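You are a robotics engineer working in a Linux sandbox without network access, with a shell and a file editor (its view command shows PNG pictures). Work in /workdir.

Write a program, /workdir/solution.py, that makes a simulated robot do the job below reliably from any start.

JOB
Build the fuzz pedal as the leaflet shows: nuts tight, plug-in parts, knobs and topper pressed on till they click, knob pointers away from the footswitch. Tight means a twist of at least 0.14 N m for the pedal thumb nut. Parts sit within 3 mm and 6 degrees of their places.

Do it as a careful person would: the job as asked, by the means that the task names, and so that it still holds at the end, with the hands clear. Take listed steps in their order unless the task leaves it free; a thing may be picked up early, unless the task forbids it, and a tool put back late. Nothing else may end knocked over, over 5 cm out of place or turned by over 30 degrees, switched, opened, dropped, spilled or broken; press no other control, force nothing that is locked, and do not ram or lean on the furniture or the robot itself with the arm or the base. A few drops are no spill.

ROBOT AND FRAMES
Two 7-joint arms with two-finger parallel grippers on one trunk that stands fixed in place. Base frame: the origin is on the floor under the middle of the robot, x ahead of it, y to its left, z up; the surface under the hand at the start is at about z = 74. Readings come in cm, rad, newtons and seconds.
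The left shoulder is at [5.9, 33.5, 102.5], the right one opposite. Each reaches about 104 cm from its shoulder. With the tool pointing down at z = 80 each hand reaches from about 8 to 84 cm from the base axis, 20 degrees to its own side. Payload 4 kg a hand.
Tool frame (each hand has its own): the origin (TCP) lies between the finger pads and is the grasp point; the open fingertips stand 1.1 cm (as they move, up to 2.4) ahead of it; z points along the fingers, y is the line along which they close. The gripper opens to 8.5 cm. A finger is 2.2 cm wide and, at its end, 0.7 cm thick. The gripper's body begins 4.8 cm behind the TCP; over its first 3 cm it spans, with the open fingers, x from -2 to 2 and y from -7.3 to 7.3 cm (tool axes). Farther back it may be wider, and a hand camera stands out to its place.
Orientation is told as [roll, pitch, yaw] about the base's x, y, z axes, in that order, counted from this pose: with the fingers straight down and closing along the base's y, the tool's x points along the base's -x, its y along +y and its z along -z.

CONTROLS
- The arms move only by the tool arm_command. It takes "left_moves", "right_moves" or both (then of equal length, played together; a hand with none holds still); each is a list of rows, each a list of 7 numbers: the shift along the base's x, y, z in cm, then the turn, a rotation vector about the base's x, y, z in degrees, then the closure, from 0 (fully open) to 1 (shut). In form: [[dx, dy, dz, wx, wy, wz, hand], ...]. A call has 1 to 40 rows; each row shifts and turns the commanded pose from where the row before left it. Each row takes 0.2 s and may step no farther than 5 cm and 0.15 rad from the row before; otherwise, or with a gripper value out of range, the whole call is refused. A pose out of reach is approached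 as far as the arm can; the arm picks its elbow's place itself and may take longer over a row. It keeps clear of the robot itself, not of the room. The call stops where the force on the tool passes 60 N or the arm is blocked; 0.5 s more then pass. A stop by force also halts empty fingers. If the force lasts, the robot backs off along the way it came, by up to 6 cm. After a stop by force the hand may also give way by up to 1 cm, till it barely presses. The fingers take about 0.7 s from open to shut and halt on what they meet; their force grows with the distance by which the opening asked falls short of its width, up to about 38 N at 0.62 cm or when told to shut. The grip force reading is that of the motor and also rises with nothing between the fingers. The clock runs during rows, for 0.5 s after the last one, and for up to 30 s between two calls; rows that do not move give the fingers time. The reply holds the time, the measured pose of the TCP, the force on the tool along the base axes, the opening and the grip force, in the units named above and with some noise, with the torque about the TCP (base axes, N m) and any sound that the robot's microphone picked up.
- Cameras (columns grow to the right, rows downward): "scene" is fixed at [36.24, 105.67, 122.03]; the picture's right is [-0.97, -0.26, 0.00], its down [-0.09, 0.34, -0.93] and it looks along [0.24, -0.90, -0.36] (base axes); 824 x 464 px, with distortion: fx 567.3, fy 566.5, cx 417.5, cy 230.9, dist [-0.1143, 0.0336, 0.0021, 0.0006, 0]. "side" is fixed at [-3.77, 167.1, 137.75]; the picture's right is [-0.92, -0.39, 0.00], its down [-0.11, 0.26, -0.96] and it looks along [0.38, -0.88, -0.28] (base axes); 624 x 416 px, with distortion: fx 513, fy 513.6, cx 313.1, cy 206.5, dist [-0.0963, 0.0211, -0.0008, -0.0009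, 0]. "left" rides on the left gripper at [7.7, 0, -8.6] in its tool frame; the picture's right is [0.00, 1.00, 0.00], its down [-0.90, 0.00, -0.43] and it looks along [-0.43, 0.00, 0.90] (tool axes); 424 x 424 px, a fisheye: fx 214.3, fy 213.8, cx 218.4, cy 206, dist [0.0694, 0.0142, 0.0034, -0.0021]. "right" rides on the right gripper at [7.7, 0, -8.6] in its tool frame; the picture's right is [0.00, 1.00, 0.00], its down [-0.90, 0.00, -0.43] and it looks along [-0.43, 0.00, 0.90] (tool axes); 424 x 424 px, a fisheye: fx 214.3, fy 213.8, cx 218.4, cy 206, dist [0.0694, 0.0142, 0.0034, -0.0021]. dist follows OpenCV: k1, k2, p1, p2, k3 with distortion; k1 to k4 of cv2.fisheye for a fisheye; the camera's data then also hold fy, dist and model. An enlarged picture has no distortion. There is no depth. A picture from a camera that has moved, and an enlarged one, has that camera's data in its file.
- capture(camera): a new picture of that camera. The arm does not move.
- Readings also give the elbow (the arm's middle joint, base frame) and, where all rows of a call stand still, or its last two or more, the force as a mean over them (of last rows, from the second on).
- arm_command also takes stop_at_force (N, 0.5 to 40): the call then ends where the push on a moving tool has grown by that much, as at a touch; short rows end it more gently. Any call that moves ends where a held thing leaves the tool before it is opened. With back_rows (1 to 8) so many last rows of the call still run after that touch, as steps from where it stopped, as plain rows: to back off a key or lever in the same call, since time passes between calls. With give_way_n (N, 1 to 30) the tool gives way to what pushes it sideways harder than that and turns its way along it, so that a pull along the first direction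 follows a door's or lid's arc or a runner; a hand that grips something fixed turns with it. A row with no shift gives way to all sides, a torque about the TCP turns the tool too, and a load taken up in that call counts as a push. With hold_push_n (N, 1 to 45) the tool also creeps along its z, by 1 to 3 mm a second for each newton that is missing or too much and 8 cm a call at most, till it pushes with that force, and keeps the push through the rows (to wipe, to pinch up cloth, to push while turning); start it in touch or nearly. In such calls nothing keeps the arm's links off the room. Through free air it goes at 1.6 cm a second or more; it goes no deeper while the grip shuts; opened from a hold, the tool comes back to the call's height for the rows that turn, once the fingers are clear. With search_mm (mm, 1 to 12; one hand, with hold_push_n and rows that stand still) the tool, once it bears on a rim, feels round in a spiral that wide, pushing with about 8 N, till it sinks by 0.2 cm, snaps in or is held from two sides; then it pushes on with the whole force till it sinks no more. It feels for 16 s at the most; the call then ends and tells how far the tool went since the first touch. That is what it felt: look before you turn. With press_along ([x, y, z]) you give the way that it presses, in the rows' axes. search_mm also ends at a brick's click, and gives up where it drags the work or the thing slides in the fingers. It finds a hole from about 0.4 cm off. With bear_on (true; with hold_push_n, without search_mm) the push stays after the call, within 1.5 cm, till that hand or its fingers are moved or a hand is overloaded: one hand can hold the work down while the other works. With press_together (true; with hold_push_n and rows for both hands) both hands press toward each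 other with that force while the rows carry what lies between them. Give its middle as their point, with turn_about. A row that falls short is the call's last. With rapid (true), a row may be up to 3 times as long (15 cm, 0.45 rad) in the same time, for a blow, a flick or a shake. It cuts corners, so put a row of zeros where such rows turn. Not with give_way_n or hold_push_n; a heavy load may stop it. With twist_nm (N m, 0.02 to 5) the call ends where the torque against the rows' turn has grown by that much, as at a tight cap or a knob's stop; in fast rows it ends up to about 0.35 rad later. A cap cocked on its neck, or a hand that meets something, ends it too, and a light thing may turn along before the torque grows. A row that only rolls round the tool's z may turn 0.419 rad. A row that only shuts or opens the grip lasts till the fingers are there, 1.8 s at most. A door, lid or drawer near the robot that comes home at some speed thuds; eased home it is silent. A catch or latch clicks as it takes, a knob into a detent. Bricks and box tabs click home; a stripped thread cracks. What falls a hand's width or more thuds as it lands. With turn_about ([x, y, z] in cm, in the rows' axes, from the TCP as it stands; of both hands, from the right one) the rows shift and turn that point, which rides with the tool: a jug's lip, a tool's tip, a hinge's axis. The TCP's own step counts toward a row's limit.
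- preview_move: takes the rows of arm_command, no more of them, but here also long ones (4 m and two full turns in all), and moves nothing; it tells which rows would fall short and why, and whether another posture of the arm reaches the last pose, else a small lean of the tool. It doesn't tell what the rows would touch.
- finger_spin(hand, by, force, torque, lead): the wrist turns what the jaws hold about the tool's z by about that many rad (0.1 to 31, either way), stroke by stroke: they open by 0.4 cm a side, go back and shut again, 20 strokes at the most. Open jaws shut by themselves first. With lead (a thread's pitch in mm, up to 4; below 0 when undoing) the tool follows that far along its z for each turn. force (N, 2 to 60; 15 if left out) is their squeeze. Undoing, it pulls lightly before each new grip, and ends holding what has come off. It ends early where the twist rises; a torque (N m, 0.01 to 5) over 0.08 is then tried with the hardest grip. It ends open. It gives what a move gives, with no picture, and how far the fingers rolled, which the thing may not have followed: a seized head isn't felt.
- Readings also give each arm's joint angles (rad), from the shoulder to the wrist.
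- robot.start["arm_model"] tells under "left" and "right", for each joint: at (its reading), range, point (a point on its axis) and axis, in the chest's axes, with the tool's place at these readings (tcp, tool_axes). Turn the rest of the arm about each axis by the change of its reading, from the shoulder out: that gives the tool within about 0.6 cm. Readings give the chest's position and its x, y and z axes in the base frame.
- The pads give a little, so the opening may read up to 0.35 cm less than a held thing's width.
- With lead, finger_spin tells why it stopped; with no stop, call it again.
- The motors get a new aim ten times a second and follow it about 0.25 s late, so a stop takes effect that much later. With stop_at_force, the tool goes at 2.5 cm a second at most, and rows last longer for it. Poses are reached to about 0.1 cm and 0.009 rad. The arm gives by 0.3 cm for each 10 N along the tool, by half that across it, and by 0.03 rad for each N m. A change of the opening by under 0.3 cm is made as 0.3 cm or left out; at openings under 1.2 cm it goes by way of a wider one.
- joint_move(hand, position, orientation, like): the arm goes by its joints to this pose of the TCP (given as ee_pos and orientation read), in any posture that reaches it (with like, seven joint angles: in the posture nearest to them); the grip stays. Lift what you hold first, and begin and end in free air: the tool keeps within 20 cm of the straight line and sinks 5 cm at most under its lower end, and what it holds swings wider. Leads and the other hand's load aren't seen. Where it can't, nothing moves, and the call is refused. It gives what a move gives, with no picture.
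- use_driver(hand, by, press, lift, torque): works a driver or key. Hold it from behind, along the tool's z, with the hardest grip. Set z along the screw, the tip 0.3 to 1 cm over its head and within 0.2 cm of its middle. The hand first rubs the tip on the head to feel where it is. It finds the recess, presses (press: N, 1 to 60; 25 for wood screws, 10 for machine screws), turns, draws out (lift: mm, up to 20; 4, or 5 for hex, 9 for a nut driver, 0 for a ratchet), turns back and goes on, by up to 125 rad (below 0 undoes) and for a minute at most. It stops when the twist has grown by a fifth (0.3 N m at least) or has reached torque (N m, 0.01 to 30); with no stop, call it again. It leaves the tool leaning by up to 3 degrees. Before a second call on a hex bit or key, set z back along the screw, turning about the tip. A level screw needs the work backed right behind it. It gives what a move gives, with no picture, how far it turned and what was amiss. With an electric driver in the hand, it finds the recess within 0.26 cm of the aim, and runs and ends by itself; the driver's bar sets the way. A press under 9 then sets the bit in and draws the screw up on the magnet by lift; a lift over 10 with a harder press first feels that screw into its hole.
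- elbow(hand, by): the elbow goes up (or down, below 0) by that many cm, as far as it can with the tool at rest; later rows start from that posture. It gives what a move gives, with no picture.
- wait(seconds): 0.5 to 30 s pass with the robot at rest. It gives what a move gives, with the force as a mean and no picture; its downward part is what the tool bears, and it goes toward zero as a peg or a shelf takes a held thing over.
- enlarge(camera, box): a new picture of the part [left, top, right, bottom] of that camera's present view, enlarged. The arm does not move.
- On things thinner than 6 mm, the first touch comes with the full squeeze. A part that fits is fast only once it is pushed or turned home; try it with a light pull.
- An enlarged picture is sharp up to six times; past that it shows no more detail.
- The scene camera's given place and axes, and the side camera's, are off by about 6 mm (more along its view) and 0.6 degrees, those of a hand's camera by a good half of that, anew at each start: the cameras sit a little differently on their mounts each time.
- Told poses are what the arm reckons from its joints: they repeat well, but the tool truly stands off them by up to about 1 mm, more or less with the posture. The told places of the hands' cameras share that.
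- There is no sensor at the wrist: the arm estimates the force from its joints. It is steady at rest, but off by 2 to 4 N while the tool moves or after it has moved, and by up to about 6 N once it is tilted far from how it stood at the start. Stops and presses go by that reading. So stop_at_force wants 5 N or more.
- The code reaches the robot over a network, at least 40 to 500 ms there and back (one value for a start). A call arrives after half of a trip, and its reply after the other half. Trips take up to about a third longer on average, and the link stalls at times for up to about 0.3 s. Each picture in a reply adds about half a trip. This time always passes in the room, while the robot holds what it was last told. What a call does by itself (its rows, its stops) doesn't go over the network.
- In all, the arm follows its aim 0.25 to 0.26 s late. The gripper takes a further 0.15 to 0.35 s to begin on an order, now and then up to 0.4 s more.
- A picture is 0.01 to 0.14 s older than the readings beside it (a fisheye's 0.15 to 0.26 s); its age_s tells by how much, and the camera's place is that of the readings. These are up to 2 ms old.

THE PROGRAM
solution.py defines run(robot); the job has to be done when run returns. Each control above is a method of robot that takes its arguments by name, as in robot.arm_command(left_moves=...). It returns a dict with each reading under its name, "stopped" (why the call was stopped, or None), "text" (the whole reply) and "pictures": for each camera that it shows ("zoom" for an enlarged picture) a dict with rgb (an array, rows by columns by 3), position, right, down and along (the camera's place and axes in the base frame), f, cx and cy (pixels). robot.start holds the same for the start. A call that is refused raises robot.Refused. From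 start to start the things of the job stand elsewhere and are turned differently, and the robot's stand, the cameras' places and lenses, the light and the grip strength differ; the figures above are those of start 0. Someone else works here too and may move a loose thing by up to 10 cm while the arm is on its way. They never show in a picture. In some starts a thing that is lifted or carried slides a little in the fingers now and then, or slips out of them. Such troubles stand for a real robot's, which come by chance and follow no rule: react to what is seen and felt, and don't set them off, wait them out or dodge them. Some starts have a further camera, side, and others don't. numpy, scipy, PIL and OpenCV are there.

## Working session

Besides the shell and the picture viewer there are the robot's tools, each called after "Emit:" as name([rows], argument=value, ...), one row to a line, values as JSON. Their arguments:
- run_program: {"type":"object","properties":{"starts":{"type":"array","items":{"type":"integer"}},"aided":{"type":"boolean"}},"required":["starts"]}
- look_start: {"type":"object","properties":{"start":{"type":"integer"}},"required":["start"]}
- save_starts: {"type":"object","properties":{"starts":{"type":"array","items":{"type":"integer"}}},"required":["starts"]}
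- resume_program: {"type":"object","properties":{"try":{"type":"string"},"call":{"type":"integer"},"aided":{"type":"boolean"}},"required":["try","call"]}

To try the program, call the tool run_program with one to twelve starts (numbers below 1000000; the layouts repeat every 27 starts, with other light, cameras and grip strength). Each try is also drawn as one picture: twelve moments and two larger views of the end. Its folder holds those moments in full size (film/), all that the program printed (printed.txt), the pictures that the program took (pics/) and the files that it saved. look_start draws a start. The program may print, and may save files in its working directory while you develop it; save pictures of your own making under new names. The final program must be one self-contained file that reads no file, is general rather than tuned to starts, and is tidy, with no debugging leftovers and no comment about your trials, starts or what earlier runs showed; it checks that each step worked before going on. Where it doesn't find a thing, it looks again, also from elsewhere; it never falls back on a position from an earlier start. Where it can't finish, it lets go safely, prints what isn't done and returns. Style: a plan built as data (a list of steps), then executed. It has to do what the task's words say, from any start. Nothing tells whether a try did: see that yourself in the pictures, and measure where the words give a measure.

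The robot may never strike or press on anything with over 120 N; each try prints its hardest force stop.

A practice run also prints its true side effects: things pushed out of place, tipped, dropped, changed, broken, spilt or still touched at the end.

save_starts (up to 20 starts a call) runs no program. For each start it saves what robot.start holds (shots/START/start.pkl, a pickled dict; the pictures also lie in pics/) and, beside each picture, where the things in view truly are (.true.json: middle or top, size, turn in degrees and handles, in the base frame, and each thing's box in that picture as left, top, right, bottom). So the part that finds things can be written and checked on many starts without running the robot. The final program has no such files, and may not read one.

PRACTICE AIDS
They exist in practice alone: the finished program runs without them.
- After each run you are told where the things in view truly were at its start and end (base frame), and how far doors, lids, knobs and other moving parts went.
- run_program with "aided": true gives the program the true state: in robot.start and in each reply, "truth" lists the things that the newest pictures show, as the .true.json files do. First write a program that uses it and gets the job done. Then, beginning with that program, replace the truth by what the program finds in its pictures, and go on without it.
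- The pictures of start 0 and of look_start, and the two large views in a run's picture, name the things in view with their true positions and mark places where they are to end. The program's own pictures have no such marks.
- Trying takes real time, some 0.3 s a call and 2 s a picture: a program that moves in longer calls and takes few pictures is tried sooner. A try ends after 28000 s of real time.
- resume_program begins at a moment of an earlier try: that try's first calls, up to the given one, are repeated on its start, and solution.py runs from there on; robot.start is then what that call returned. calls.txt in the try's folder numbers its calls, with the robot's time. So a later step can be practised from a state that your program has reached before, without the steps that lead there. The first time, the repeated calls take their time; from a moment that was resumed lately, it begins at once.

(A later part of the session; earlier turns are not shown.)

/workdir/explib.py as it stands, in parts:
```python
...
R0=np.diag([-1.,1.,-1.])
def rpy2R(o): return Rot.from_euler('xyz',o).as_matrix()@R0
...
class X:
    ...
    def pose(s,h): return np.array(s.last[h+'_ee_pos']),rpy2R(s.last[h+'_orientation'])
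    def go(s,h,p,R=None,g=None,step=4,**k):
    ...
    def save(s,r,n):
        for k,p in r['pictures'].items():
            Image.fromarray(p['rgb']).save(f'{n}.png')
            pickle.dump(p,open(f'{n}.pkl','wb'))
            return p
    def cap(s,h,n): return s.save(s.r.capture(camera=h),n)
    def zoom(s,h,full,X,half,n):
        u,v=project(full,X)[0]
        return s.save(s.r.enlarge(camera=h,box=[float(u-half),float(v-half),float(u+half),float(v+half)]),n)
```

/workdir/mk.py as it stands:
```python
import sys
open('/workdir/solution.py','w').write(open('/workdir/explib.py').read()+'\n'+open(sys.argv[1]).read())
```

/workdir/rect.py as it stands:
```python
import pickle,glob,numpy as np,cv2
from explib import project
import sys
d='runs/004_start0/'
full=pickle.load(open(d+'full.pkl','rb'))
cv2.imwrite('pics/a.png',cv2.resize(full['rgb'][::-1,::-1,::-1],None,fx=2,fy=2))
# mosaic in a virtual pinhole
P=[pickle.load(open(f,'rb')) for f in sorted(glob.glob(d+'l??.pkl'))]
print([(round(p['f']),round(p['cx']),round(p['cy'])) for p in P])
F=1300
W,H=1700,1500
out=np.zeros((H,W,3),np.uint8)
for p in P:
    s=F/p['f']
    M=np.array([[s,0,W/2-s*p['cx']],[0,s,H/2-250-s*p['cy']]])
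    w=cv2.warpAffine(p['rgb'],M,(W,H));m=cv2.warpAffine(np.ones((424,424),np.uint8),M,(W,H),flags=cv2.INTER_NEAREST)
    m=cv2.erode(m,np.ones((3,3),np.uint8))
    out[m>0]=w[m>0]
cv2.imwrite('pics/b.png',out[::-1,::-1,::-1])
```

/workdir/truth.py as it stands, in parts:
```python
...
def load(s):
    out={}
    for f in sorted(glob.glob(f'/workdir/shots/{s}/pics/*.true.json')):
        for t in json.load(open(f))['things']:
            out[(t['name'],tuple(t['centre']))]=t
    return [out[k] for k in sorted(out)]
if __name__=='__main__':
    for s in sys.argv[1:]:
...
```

View /workdir/pics/b.png

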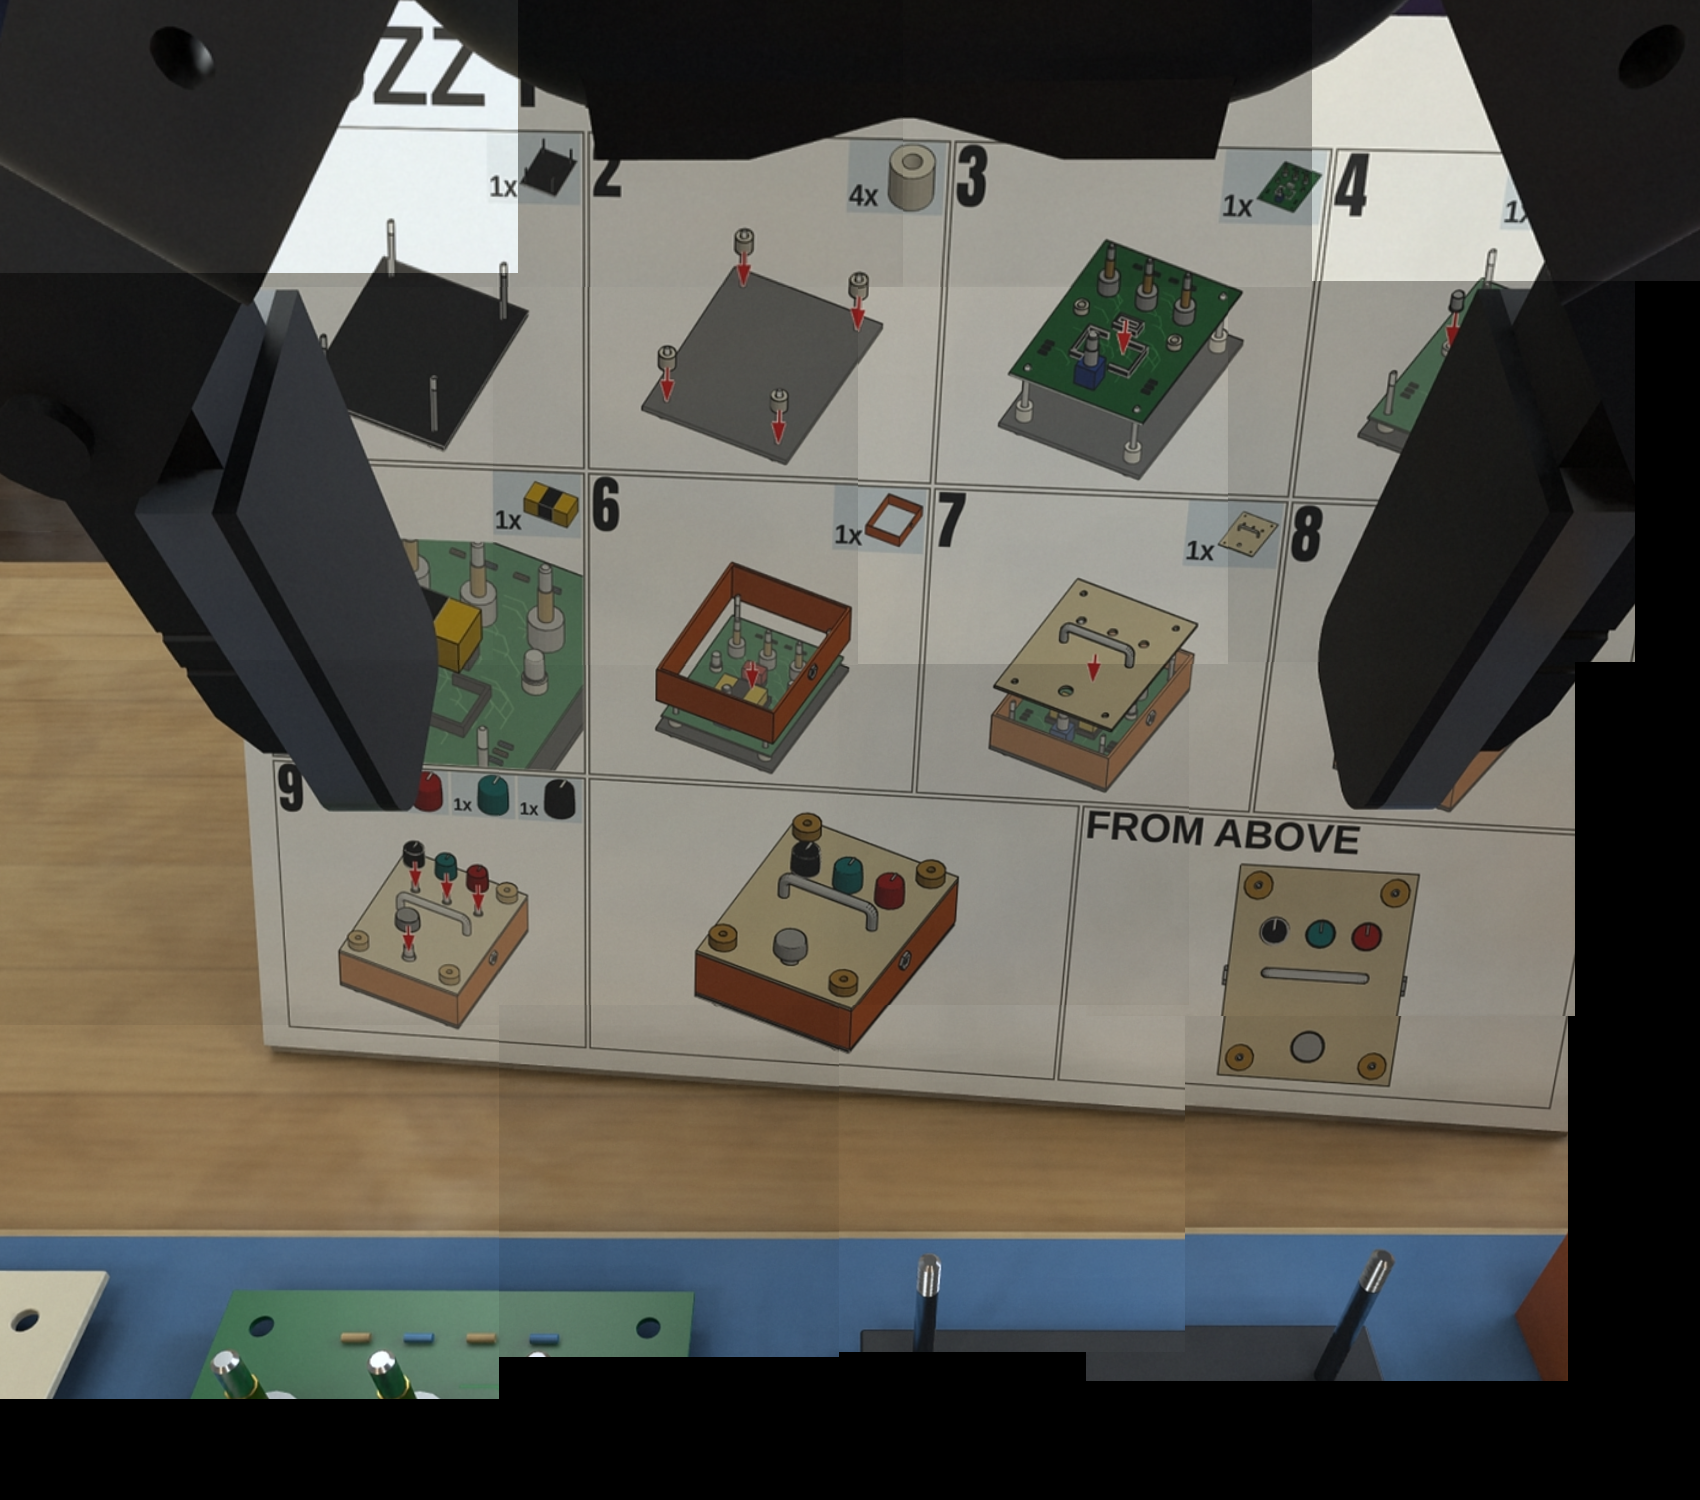

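```bash
cd /workdir; cat > e2.py <<'E'
def run(robot):
    x=X(robot)
    x.go('left',[75,4,104],rpy2R([0,-0.75,0]))
    f=x.cap('left','full')
    for i,u in enumerate(range(110,330,55)):
        for j,v in enumerate(range(95,260,55)):
            x.save(robot.enlarge(camera='left',box=[u,v,u+70,v+70]),f'l{j}{i}')
    for k,y in enumerate([45,20]):
        x.go('left',[72,y,104],rpy2R([0,0.35,0]))
        x.save(robot.enlarge(camera='left',box=[60,30,370,300]),f's{k}')
    x.go('left',[55,40,104],rpy2R([0,0,0]))
    for k,y in enumerate([-5,-30,-50]):
        x.go('right',[72,y,104],rpy2R([0,0.35,0]))
        x.save(robot.enlarge(camera='right',box=[60,30,370,300]),f's{k+2}')
E
python3 mk.py e2.py
```

```text
(no output)
```

Emit:
run_program(starts=[0], aided=true)

```text
start 0: the program ran to its end; ended at 17 s after 25 calls; force stops 0; side effects: none; picture: runs/005_start0/film.png
truly, at the start (base frame, cm): pedal base middle [72.5, -2.5, 78.3], turned -90.0 degrees; board spacer middle [66.3, 46.9, 74.6], turned -177.0 degrees; board spacer middle [53.7, 34.3, 75.7], turned -49.0 degrees; board spacer middle [55.1, 27.9, 75.7], turned 88.0 degrees; board spacer middle [51.0, 14.1, 74.6], turned -90.0 degrees; fuzz circuit board middle [74.0, 14.5, 78.3], turned -90.0 degrees; block battery middle [59.7, -29.0, 75.9], turned -149.0 degrees; pedal wall frame middle [73.5, -20.0, 77.1], turned -90.0 degrees; pedal face plate middle [74.0, 30.5, 77.3], turned -90.0 degrees; germanium transistor middle [52.9, 7.0, 75.6], turned 87.0 degrees; germanium transistor middle [52.1, -11.1, 74.5], turned 64.0 degrees; clipping module middle [55.2, -6.5, 75.7], turned 18.0 degrees; pedal thumb nut middle [61.2, 8.9, 75.7], turned 140.0 degrees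; pedal thumb nut middle [60.0, -15.0, 75.7], turned -41.0 degrees; pedal thumb nut middle [57.8, -0.7, 75.7], turned 170.0 degrees; pedal thumb nut middle [53.4, -1.9, 75.7], turned 151.0 degrees
truly, at the end (base frame, cm): pedal base middle [72.5, -2.5, 78.3], turned -90.0 degrees; board spacer middle [66.3, 46.9, 74.6], turned -177.0 degrees; board spacer middle [53.7, 34.3, 75.7], turned -49.0 degrees; board spacer middle [55.1, 27.9, 75.7], turned 88.0 degrees; board spacer middle [51.0, 14.1, 74.6], turned -90.0 degrees; fuzz circuit board middle [74.0, 14.5, 78.3], turned -90.0 degrees; block battery middle [59.7, -29.0, 75.9], turned -149.0 degrees; pedal wall frame middle [73.5, -20.0, 77.1], turned -90.0 degrees; pedal face plate middle [74.0, 30.5, 77.3], turned -90.0 degrees; germanium transistor middle [52.9, 7.0, 75.6], turned 87.0 degrees; germanium transistor middle [52.1, -11.1, 74.5], turned 64.0 degrees; clipping module middle [55.2, -6.5, 75.7], turned 18.0 degrees; pedal thumb nut middle [61.2, 8.9, 75.7], turned 140.0 degrees; pedal thumb nut middle [60.0, -15.0, 75.7], turned -41.0 degrees; pedal thumb nut middle [57.8, -0.7, 75.7], turned 170.0 degrees; pedal thumb nut middle [53.4, -1.9, 75.7], turned 151.0 degrees
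```

```bash
cd /workdir; sed -i 's/004_start0/005_start0/; s/H\/2-250/H\/2+150/' rect.py; python3 rect.py; cat > tile.py <<'E'
import sys,cv2,numpy as np
def tile(files,out,cols=3,scale=1,flip=False):
    ims=[cv2.imread(f) if isinstance(f,str) else f for f in files]
    ims=[cv2.resize(i[::-1,::-1] if flip else i,None,fx=scale,fy=scale,interpolation=cv2.INTER_CUBIC) for i in ims]
    h=max(i.shape[0] for i in ims);w=max(i.shape[1] for i in ims)
    rows=(len(ims)+cols-1)//cols
    o=np.zeros((rows*h,cols*w,3),np.uint8)
    for k,i in enumerate(ims):
        o[k//cols*h:k//cols*h+i.shape[0],k%cols*w:k%cols*w+i.shape[1]]=i
        if isinstance(files[k],str): cv2.putText(o,files[k].split('/')[-1][:-4],(k%cols*w+3,k//cols*h+14),0,.5,(255,0,255),1)
    cv2.imwrite(out,o)
if __name__=='__main__':
    tile(sys.argv[4:],sys.argv[1],int(sys.argv[2]),abs(float(sys.argv[3])),float(sys.argv[3])<0)
E
python3 tile.py pics/a.png 3 -1.3 runs/005_start0/s?.png
```

```text
[(1044, 613, 628), (1132, 319, 643), (1106, 2, 638), (981, -267, 612), (1140, 630, 335), (1254, 324, 340), (1236, -9, 340), (1076, -290, 331), (1121, 626, 15), (1240, 324, 5), (1222, -9, 6), (1058, -285, 21)]
```

View /workdir/pics/b.png

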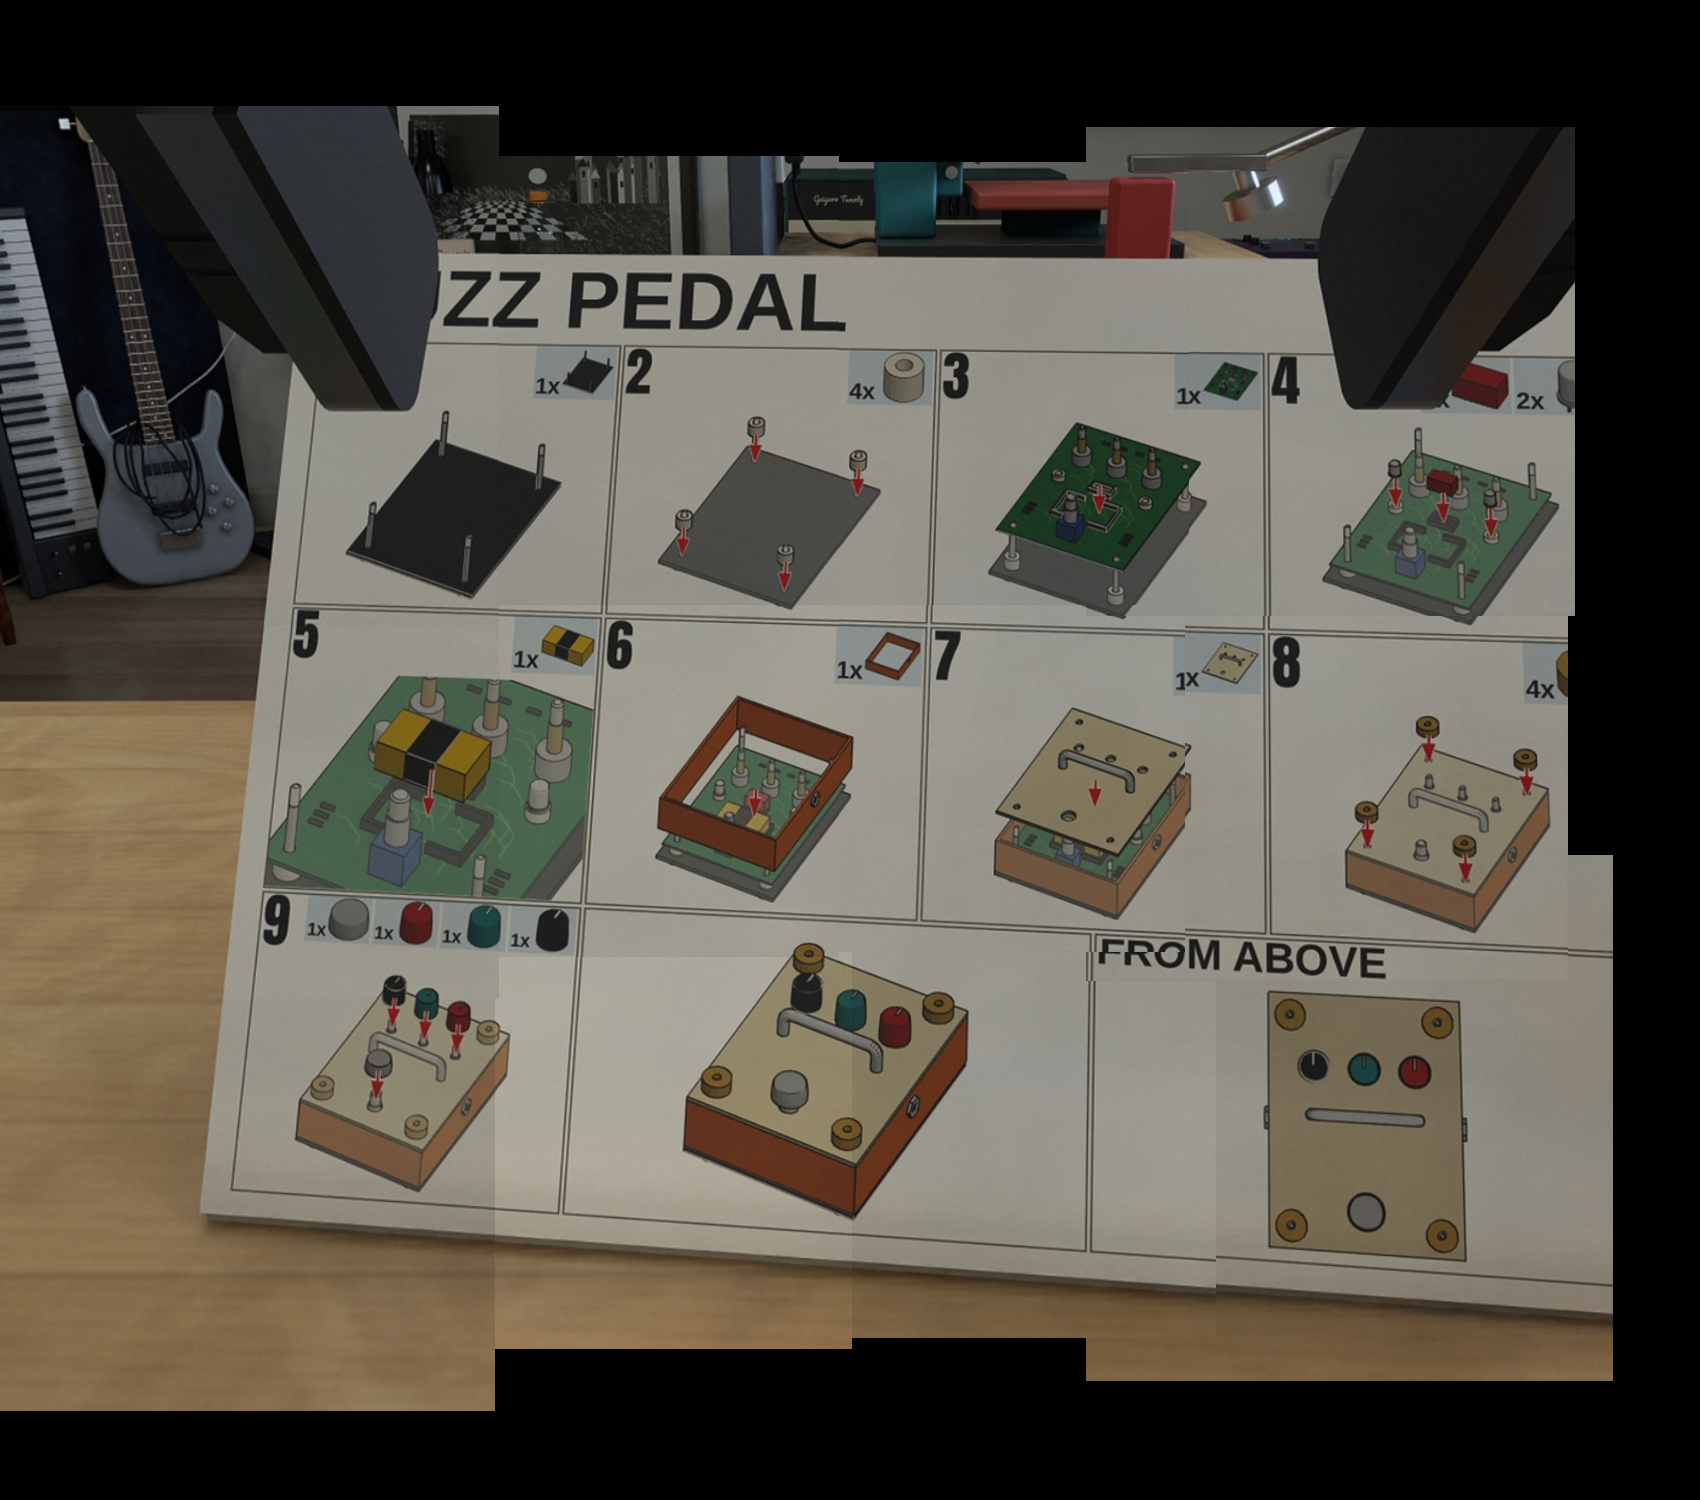

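View /workdir/pics/a.png

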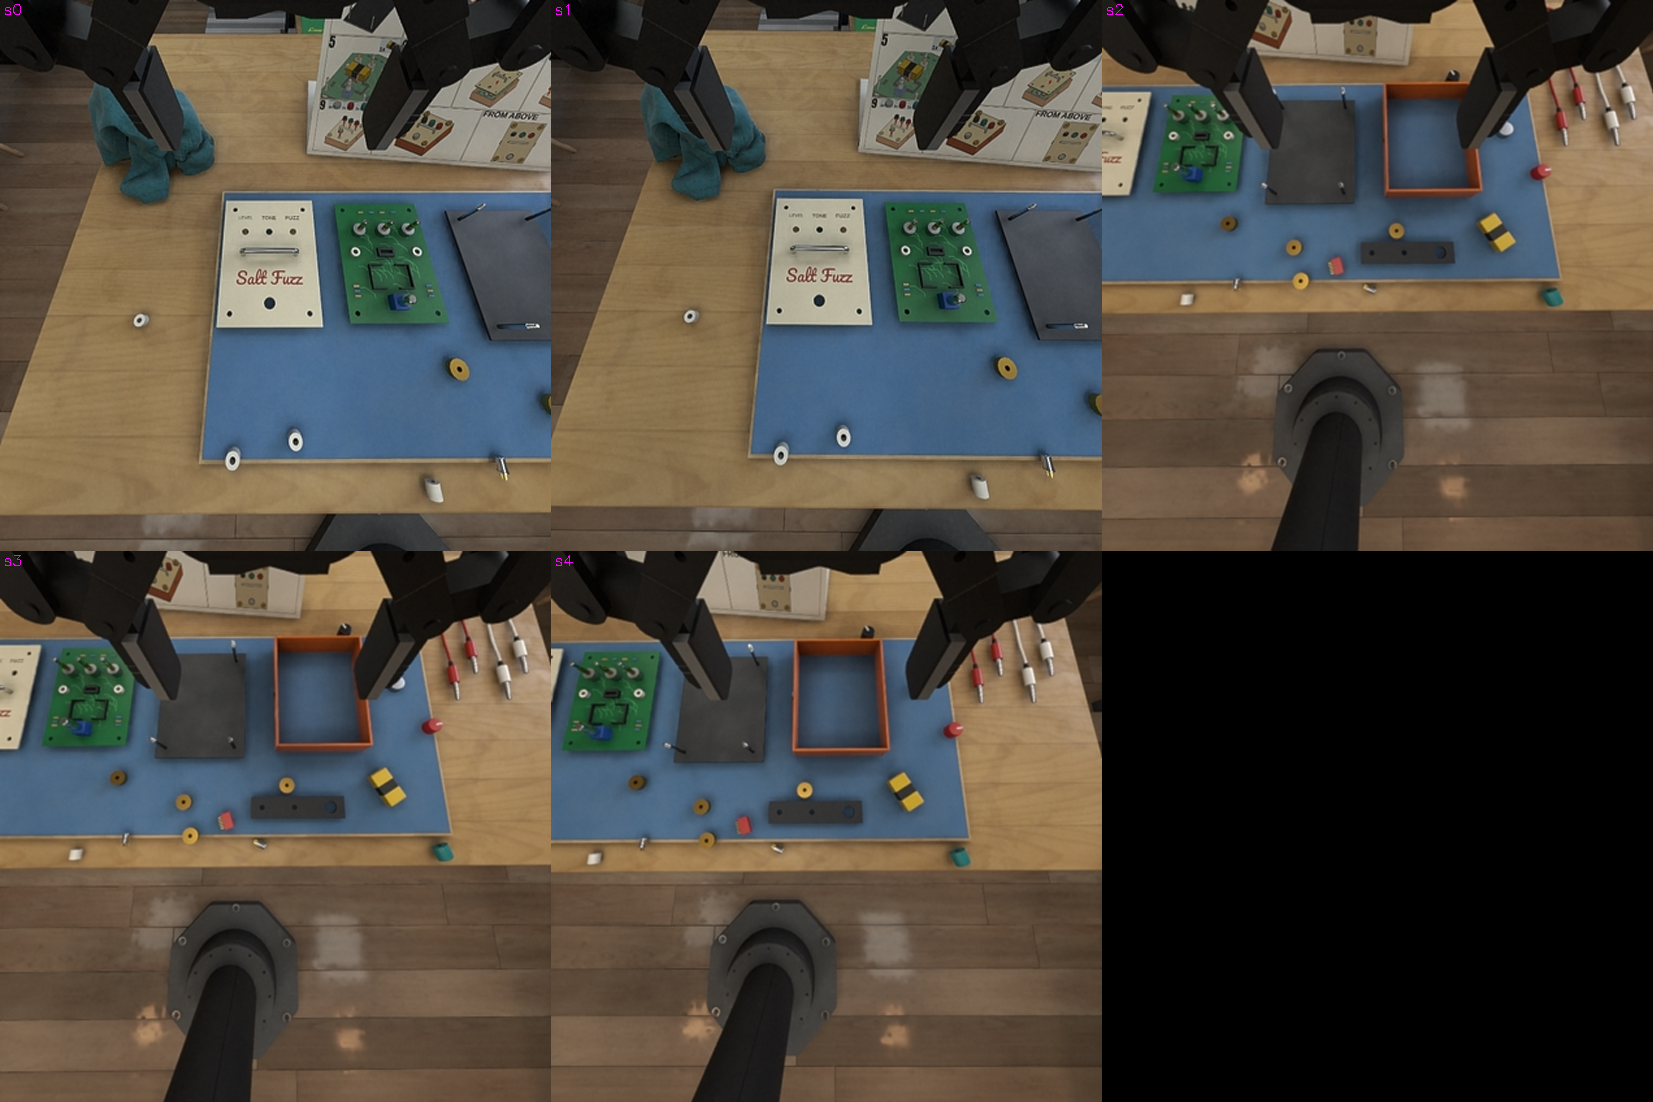

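```bash
cd /workdir; python3 - <<'E'
import cv2,numpy as np
from tile import tile
ims=[]
for s in range(27):
    i=cv2.imread(f'shots/{s}/pics/000_scene.png')
    ims.append(i)
tile(ims[:12],'pics/a.png',3,0.7)
import pickle
for s in range(27):
    d=pickle.load(open(f'shots/{s}/start.pkl','rb'))
    p=d['pictures']
    print(s,d['left_ee_pos'],d['right_ee_pos'],d['chest position'],list(p),p['scene']['position'],p['scene']['rgb'].shape,p['left']['f'],p['left']['rgb'].shape,p['left'].get('model'),p['right']['f'])
E
```

```text
0 [47.33, 26.55, 105.99] [51.07, -18.73, 102.0] [0.0, -0.0, 102.48] ['scene', 'right', 'left', 'side'] [ 36.24 105.67 122.03] (464, 824, 3) 214.3 (424, 424, 3) fisheye 214.3
1 [43.61, 14.52, 107.04] [48.4, -24.87, 103.44] [0.0, 0.0, 102.48] ['scene', 'right', 'left', 'side'] [  2.36  -1.66 149.82] (464, 824, 3) 214.3 (424, 424, 3) fisheye 214.3
2 [49.97, 21.32, 100.77] [42.86, -16.61, 109.76] [-0.01, -0.0, 102.49] ['scene', 'right', 'left', 'side'] [ 19.02 171.09 138.98] (464, 824, 3) 214.3 (424, 424, 3) fisheye 214.3
3 [48.65, 24.29, 104.79] [48.59, -24.35, 106.23] [-0.0, 0.01, 102.48] ['scene', 'right', 'left', 'side'] [  2.51   0.37 149.81] (464, 824, 3) 214.3 (424, 424, 3) fisheye 214.3
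4 [47.0, 27.34, 102.07] [45.45, -7.19, 104.72] [0.02, 0.0, 102.48] ['scene', 'right', 'left', 'side'] [117.36 107.05 190.24] (464, 824, 3) 214.3 (424, 424, 3) fisheye 214.3
5 [47.82, 25.84, 104.45] [50.36, -20.38, 102.94] [-0.02, -0.03, 102.46] ['scene', 'right', 'left', 'side'] [ 36.18  99.6  131.68] (464, 824, 3) 214.3 (424, 424, 3) fisheye 214.3
6 [43.28, 15.48, 108.68] [47.56, -26.29, 105.52] [0.01, -0.03, 102.49] ['scene', 'right', 'left', 'side'] [ 31.16  91.48 117.49] (464, 824, 3) 214.3 (424, 424, 3) fisheye 214.3
7 [49.94, 21.44, 105.94] [42.79, -16.88, 106.57] [0.0, 0.02, 102.48] ['scene', 'right', 'left', 'side'] [  5.32  79.43 121.53] (464, 824, 3) 214.3 (424, 424, 3) fisheye 214.3
8 [49.16, 23.15, 102.92] [53.96, -32.0, 100.03] [0.0, 0.0, 102.48] ['scene', 'right', 'left', 'side'] [ 56.88 143.22 148.47] (464, 824, 3) 214.3 (424, 424, 3) fisheye 214.3
9 [52.27, 14.89, 103.11] [51.83, -26.79, 101.48] [0.0, 0.0, 102.47] ['scene', 'right', 'left', 'side'] [ 48.24  99.   139.37] (464, 824, 3) 214.3 (424, 424, 3) fisheye 214.3
10 [51.73, 16.66, 100.65] [50.65, -19.75, 102.26] [-0.02, 0.0, 102.48] ['scene', 'right', 'left', 'side'] [ 13.4   75.67 119.6 ] (464, 824, 3) 214.3 (424, 424, 3) fisheye 214.3
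11 [43.12, 15.95, 109.74] [51.61, -17.0, 101.39] [0.0, -0.0, 102.49] ['scene', 'right', 'left', 'side'] [ 52.34 107.82 135.79] (464, 824, 3) 214.3 (424, 424, 3) fisheye 214.3
12 [51.69, 16.64, 99.27] [48.16, -25.13, 104.71] [0.0, -0.0, 102.49] ['scene', 'right', 'left', 'side'] [ 44.77 131.86 137.84] (464, 824, 3) 214.3 (424, 424, 3) fisheye 214.3
13 [44.18, 12.82, 107.86] [48.82, -23.91, 104.51] [0.01, -0.0, 102.49] ['scene', 'right', 'left', 'side'] [ -0.22  66.36 125.49] (464, 824, 3) 214.3 (424, 424, 3) fisheye 214.3
14 [49.85, 37.9, 103.69] [37.38, -4.07, 104.8] [-0.02, -0.0, 102.51] ['scene', 'right', 'left', 'side'] [109.57  97.95 199.69] (464, 824, 3) 214.3 (424, 424, 3) fisheye 214.3
15 [48.35, 24.78, 104.59] [48.87, -23.79, 102.84] [-0.01, -0.01, 102.49] ['scene', 'right', 'left', 'side'] [110.   108.77 181.74] (464, 824, 3) 214.3 (424, 424, 3) fisheye 214.3
16 [42.66, 17.15, 106.03] [51.78, -16.71, 103.98] [-0.0, -0.01, 102.47] ['scene', 'right', 'left', 'side'] [  2.53  -0.2  149.82] (464, 824, 3) 214.3 (424, 424, 3) fisheye 214.3
17 [42.67, 16.94, 107.79] [50.77, -19.39, 103.66] [0.01, 0.0, 102.47] ['scene', 'right', 'left', 'side'] [ 53.35  96.31 146.04] (464, 824, 3) 214.3 (424, 424, 3) fisheye 214.3
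18 [48.24, 25.05, 106.69] [48.74, -24.02, 106.59] [0.01, -0.0, 102.49] ['scene', 'right', 'left', 'side'] [ 33.91  97.   135.15] (464, 824, 3) 214.3 (424, 424, 3) fisheye 214.3
19 [51.21, 18.01, 102.52] [41.44, -19.85, 109.7] [-0.0, -0.01, 102.48] ['scene', 'right', 'left', 'side'] [  2.55   0.66 149.88] (464, 824, 3) 214.3 (424, 424, 3) fisheye 214.3
20 [52.77, 13.06, 100.89] [47.7, -26.13, 100.48] [-0.01, 0.01, 102.48] ['scene', 'right', 'left', 'side'] [  2.39  -1.   149.7 ] (464, 824, 3) 214.3 (424, 424, 3) fisheye 214.3
21 [42.66, 17.09, 108.74] [49.6, -22.25, 102.22] [-0.0, 0.0, 102.47] ['scene', 'right', 'left', 'side'] [110.45  91.33 204.22] (464, 824, 3) 214.3 (424, 424, 3) fisheye 214.3
22 [49.61, 22.27, 103.08] [49.61, -22.19, 101.92] [-0.0, -0.0, 102.48] ['scene', 'right', 'left', 'side'] [ 40.07 102.83 137.99] (464, 824, 3) 214.3 (424, 424, 3) fisheye 214.3
23 [46.88, 27.35, 102.1] [44.76, -10.35, 108.47] [0.0, -0.0, 102.47] ['scene', 'right', 'left', 'side'] [ 24.69  84.02 136.14] (464, 824, 3) 214.3 (424, 424, 3) fisheye 214.3
24 [50.44, 20.15, 103.49] [50.56, -19.92, 103.57] [-0.0, -0.0, 102.48] ['scene', 'right', 'left', 'side'] [ 98.46  99.73 192.41] (464, 824, 3) 214.3 (424, 424, 3) fisheye 214.3
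25 [52.06, 15.66, 100.19] [44.06, -31.83, 107.87] [-0.0, -0.01, 102.47] ['scene', 'right', 'left', 'side'] [ 30.41  80.9  110.11] (464, 824, 3) 214.3 (424, 424, 3) fisheye 214.3
26 [49.1, 23.42, 103.34] [43.71, -14.15, 109.85] [0.0, 0.0, 102.5] ['scene', 'right', 'left', 'side'] [ 2.5600e+00 -2.0000e-02  1.4987e+02] (464, 824, 3) 214.3 (424, 424, 3) fisheye 214.3
```

View /workdir/pics/a.png

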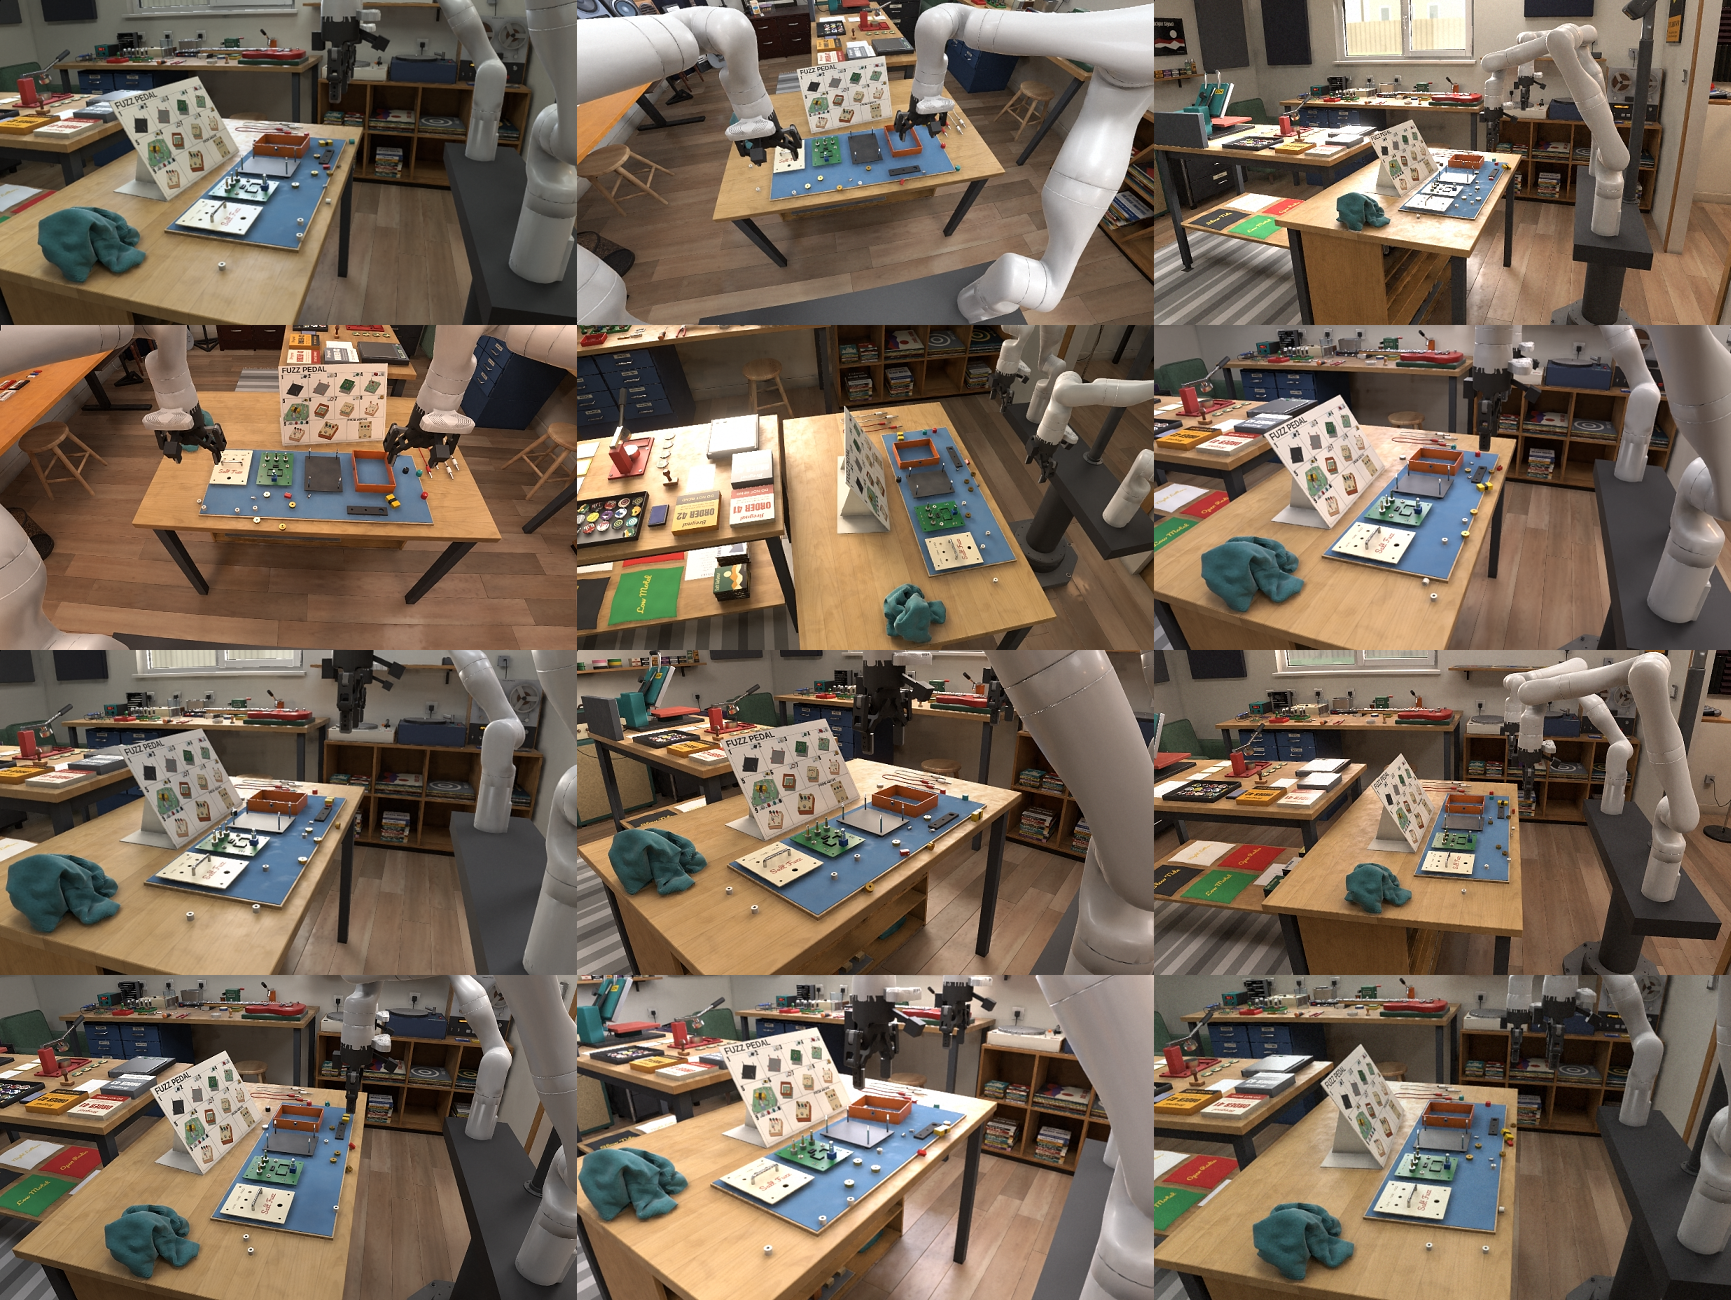

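```bash
cd /workdir; cat runs/005_start0/calls.txt | tail -12; for i in 0 1 2 3 4; do python3 -c "
import pickle;p=pickle.load(open('runs/005_start0/s$i.pkl','rb'));print(p['position'],p['along'],p['f'])"; done
cat > kin.py <<'E'
import numpy as np,pickle
from scipy.spatial.transform import Rotation as Rot
from explib import rpy2R
def rod(a,t):
    K=np.array([[0,-a[2],a[1]],[a[2],0,-a[0]],[-a[1],a[0],0]])
    return np.eye(3)+np.sin(t)*K+(1-np.cos(t))*K@K
class Arm:
    def __init__(s,st,h):
        m=st['arm_model'][h];s.at=np.array(m['at']);s.rng=np.array(m['range'])
        c=np.array(st['chest position']);s.pt=np.array(m['point'])+c;s.ax=np.array(m['axis']);s.ax/=np.linalg.norm(s.ax,axis=1)[:,None]
        s.tcp=np.array(m['tcp'])+c;s.R=np.array(m['tool_axes']).T
    def fk(s,q):
        R=np.eye(3);t=np.zeros(3);P=[];A=[]
        for i in range(7):
            P.append(R@s.pt[i]+t);A.append(R@s.ax[i])
            r=rod(s.ax[i],q[i]-s.at[i]);t=t+R@(s.pt[i]-r@s.pt[i]);R=R@r
        return R@s.tcp+t,R@s.R,np.array(P),np.array(A)
    def ik(s,p,R,q,it=60):
        q=np.array(q,float)
        for k in range(it):
            p1,R1,P,A=s.fk(q)
            e=np.r_[p-p1,20*Rot.from_matrix(R@R1.T).as_rotvec()]
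            if np.linalg.norm(e)<.01:break
            J=np.r_[np.cross(A,p1-P).T,20*A.T]
            for _ in range(3):
                dq=J.T@np.linalg.solve(J@J.T+1*np.eye(6),e)
                bad=((q+dq<s.rng[:,0]+.03)|(q+dq>s.rng[:,1]-.03))&(np.abs(J).sum(0)>0)
                if not bad.any():break
                J[:,bad]=0
            q=np.clip(q+dq*min(1,.3/np.abs(dq).max()),s.rng[:,0]+.03,s.rng[:,1]-.03)
        return q,np.linalg.norm(e)
if __name__=='__main__':
    st=pickle.load(open('shots/0/start.pkl','rb'))
    a=Arm(st,'left')
    p,R,P,A=a.fk(np.zeros(7));print(np.round(P,1),np.round(A,2),p,R)
    for z,pitch in [(78,0),(86,0),(95,0),(104,0),(80,.4),(80,.78),(86,.78),(80,-.78)]:
        print('z',z,'pitch',pitch)
        for x in range(90,45,-5):
            print(x,''.join('#' if a.ik(np.array([x,y,z]),rpy2R([0,pitch,0]),a.at)[1]<.05 else '.' for y in range(60,-55,-5)))
E
python3 kin.py
```

```text
14 4.6 s enlarge
15 7.3 s arm_command
16 7.3 s enlarge
17 8.5 s arm_command
18 8.5 s enlarge
19 11.6 s arm_command
20 13.4 s arm_command
21 13.4 s enlarge
22 15.3 s arm_command
23 15.4 s enlarge
24 16.6 s arm_command
25 16.7 s enlarge
[ 65.    30.66 112.12] [ 4.683e-01 -6.000e-04 -8.836e-01] 202.3
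[ 65.04  30.5  112.18] [ 0.4605  0.0014 -0.8878] 202.3
[ 56.6  -11.28 113.  ] [ 0.2476  0.0041 -0.9689] 202.3
[ 56.98 -12.32 113.03] [ 0.2485  0.003  -0.9687] 202.3
[ 57.99 -17.19 113.08] [ 0.2377  0.0095 -0.9713] 202.3
[[  6.   33.   89.6]
 [  6.   33.5 102.5]
 [  6.   34.2 123.5]
 [  6.   33.5 144.6]
 [  6.   32.9 165.4]
 [  6.   32.9 176. ]
 [  6.   32.9 192.7]] [[ 0.  0. -1.]
 [ 0.  1.  0.]
 [-0. -0.  1.]
 [ 0.  1.  0.]
 [-0.  0.  1.]
 [ 0.  1.  0.]
 [-0.  0.  1.]] [  5.99027324  32.85709075 206.94585195] [[-1.00000343e+00 -1.32915841e-04 -1.18557895e-04]
 [ 1.32593250e-04 -1.00000320e+00  2.43254267e-05]
 [-1.17561481e-04  2.23097375e-05  1.00000039e+00]]
z 78 pitch 0
90 .......................
85 .......................
80 .......................
75 ...########............
70 .############..........
65 ###############........
60 ################.......
55 #################......
50 ##################.....
z 86 pitch 0
90 .......................
85 .......................
80 .......................
75 ....######.............
70 ..###########..........
65 .#############.........
60 ###############........
55 ################.......
50 #################......
z 95 pitch 0
90 .......................
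85 .......................
80 .......................
75 .....###...............
70 ...########............
65 .############..........
60 ###############........
55 ################.......
50 #################......
z 104 pitch 0
90 .......................
85 .......................
80 .......................
75 .......................
70 ....#####..............
65 ..##########...........
60 .############..........
55 ###############........
50 ################.......
z 80 pitch 0.4
90 .......................
85 .......................
80 .......................
75 .......................
70 .......................
65 ....#####..............
60 ..##########...........
55 .#############.........
50 ###############........
z 80 pitch 0.78
90 .......................
85 .......................
80 .......................
75 .......................
70 .......................
65 .......................
60 .......................
55 .......................
50 ...#########...........
z 86 pitch 0.78
90 .......................
85 .......................
80 .......................
75 .......................
70 .......................
65 .......................
60 .......................
55 .......................
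50 ....#######............
z 80 pitch -0.78
90 .#############.........
85 ###############........
80 ################.......
75 #################......
70 ##################.....
65 ###################....
60 ###################....
55 ###.....############...
50 ##........##########.../workdir/kin.py:30: RuntimeWarning: divide by zero encountered in scalar divide
  q=np.clip(q+dq*min(1,.3/np.abs(dq).max()),s.rng[:,0]+.03,s.rng[:,1]-.03)
```

```bash
cd /workdir; cat >> explib.py <<'E'
CAM=np.array([7.7,0,-8.6])
def aim(x,h,T,dist,yaw,pitch,n,half=35):
    """tool pose such that the target is at dist along the camera axis"""
    R=Rot.from_euler('z',yaw).as_matrix()@rpy2R([0,pitch,0])
    al=R@np.array([-.43,0,.903])
    p=np.array(T)-al*dist-R@CAM
    x.go(h,p,R)
    p1,R1=x.pose(h)
    if np.linalg.norm(p1-p)>.3:print('short',n,p1-p)
    full=dict(x.r.start['pictures'][h]);full.update(position=p1+R1@CAM,right=R1[:,1],down=R1@[-.903,0,-.43],along=R1@[-.43,0,.903])
    return x.zoom(h,full,np.array(T),half,n)
E
cat > e3.py <<'E'
def run(robot):
    x=X(robot)
    L=[('sp1',[55.1,27.9,75.7]),('sp2',[51,14.1,74.6]),('nut',[61.2,8.9,75.7]),('tr1',[52.9,7,75.6])]
    for n,T in L:
        aim(x,'left',T,19,0,0,n+'a')
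        aim(x,'left',T,19,-1.3,-.2,n+'b')
    for n,T in [('b_fs',[69,14.5,77]),('b_bat',[73,14.5,76]),('b_mod',[76,14.5,76]),('b_tr',[76,18.5,76]),('b_pot',[78.5,14.5,78])]:
        aim(x,'left',T,21,0,-.1,n+'a')
    aim(x,'left',[74,14.5,76],26,0,0,'boardA',80)
    aim(x,'left',[74,14.5,76],26,-1.3,-.4,'boardB',80)
    aim(x,'left',[74,30.5,76],26,0,0,'faceA',80)
    aim(x,'left',[74,30.5,76],26,-1.3,-.4,'faceB',80)
    x.go('left',[50,35,100],R0)
    L=[('mod',[55.2,-6.5,75.7]),('tr2',[52.1,-11.1,74.5]),('bar1',[57,-12,75.7]),('bar2',[57,-21,75.7]),('bat',[59.7,-29,75.9]),('teal',[51.5,-35,75]),('red',[68.5,-37,76]),('top',[75.5,-34.5,76])]
    for n,T in L:
        aim(x,'right',T,19,0,0,n+'a')
        aim(x,'right',T,19,1.3,-.2,n+'b')
    aim(x,'right',[72.5,-2.5,76],26,0.4,-.1,'baseA',80)
    aim(x,'right',[72.5,-2.5,76],26,1.3,-.4,'baseB',80)
    aim(x,'right',[73.5,-20,76],26,0,0,'frameA',80)
    aim(x,'right',[73.5,-20,76],26,1.3,-.4,'frameB',80)
E
python3 mk.py e3.py
```

```text
(no output)
```

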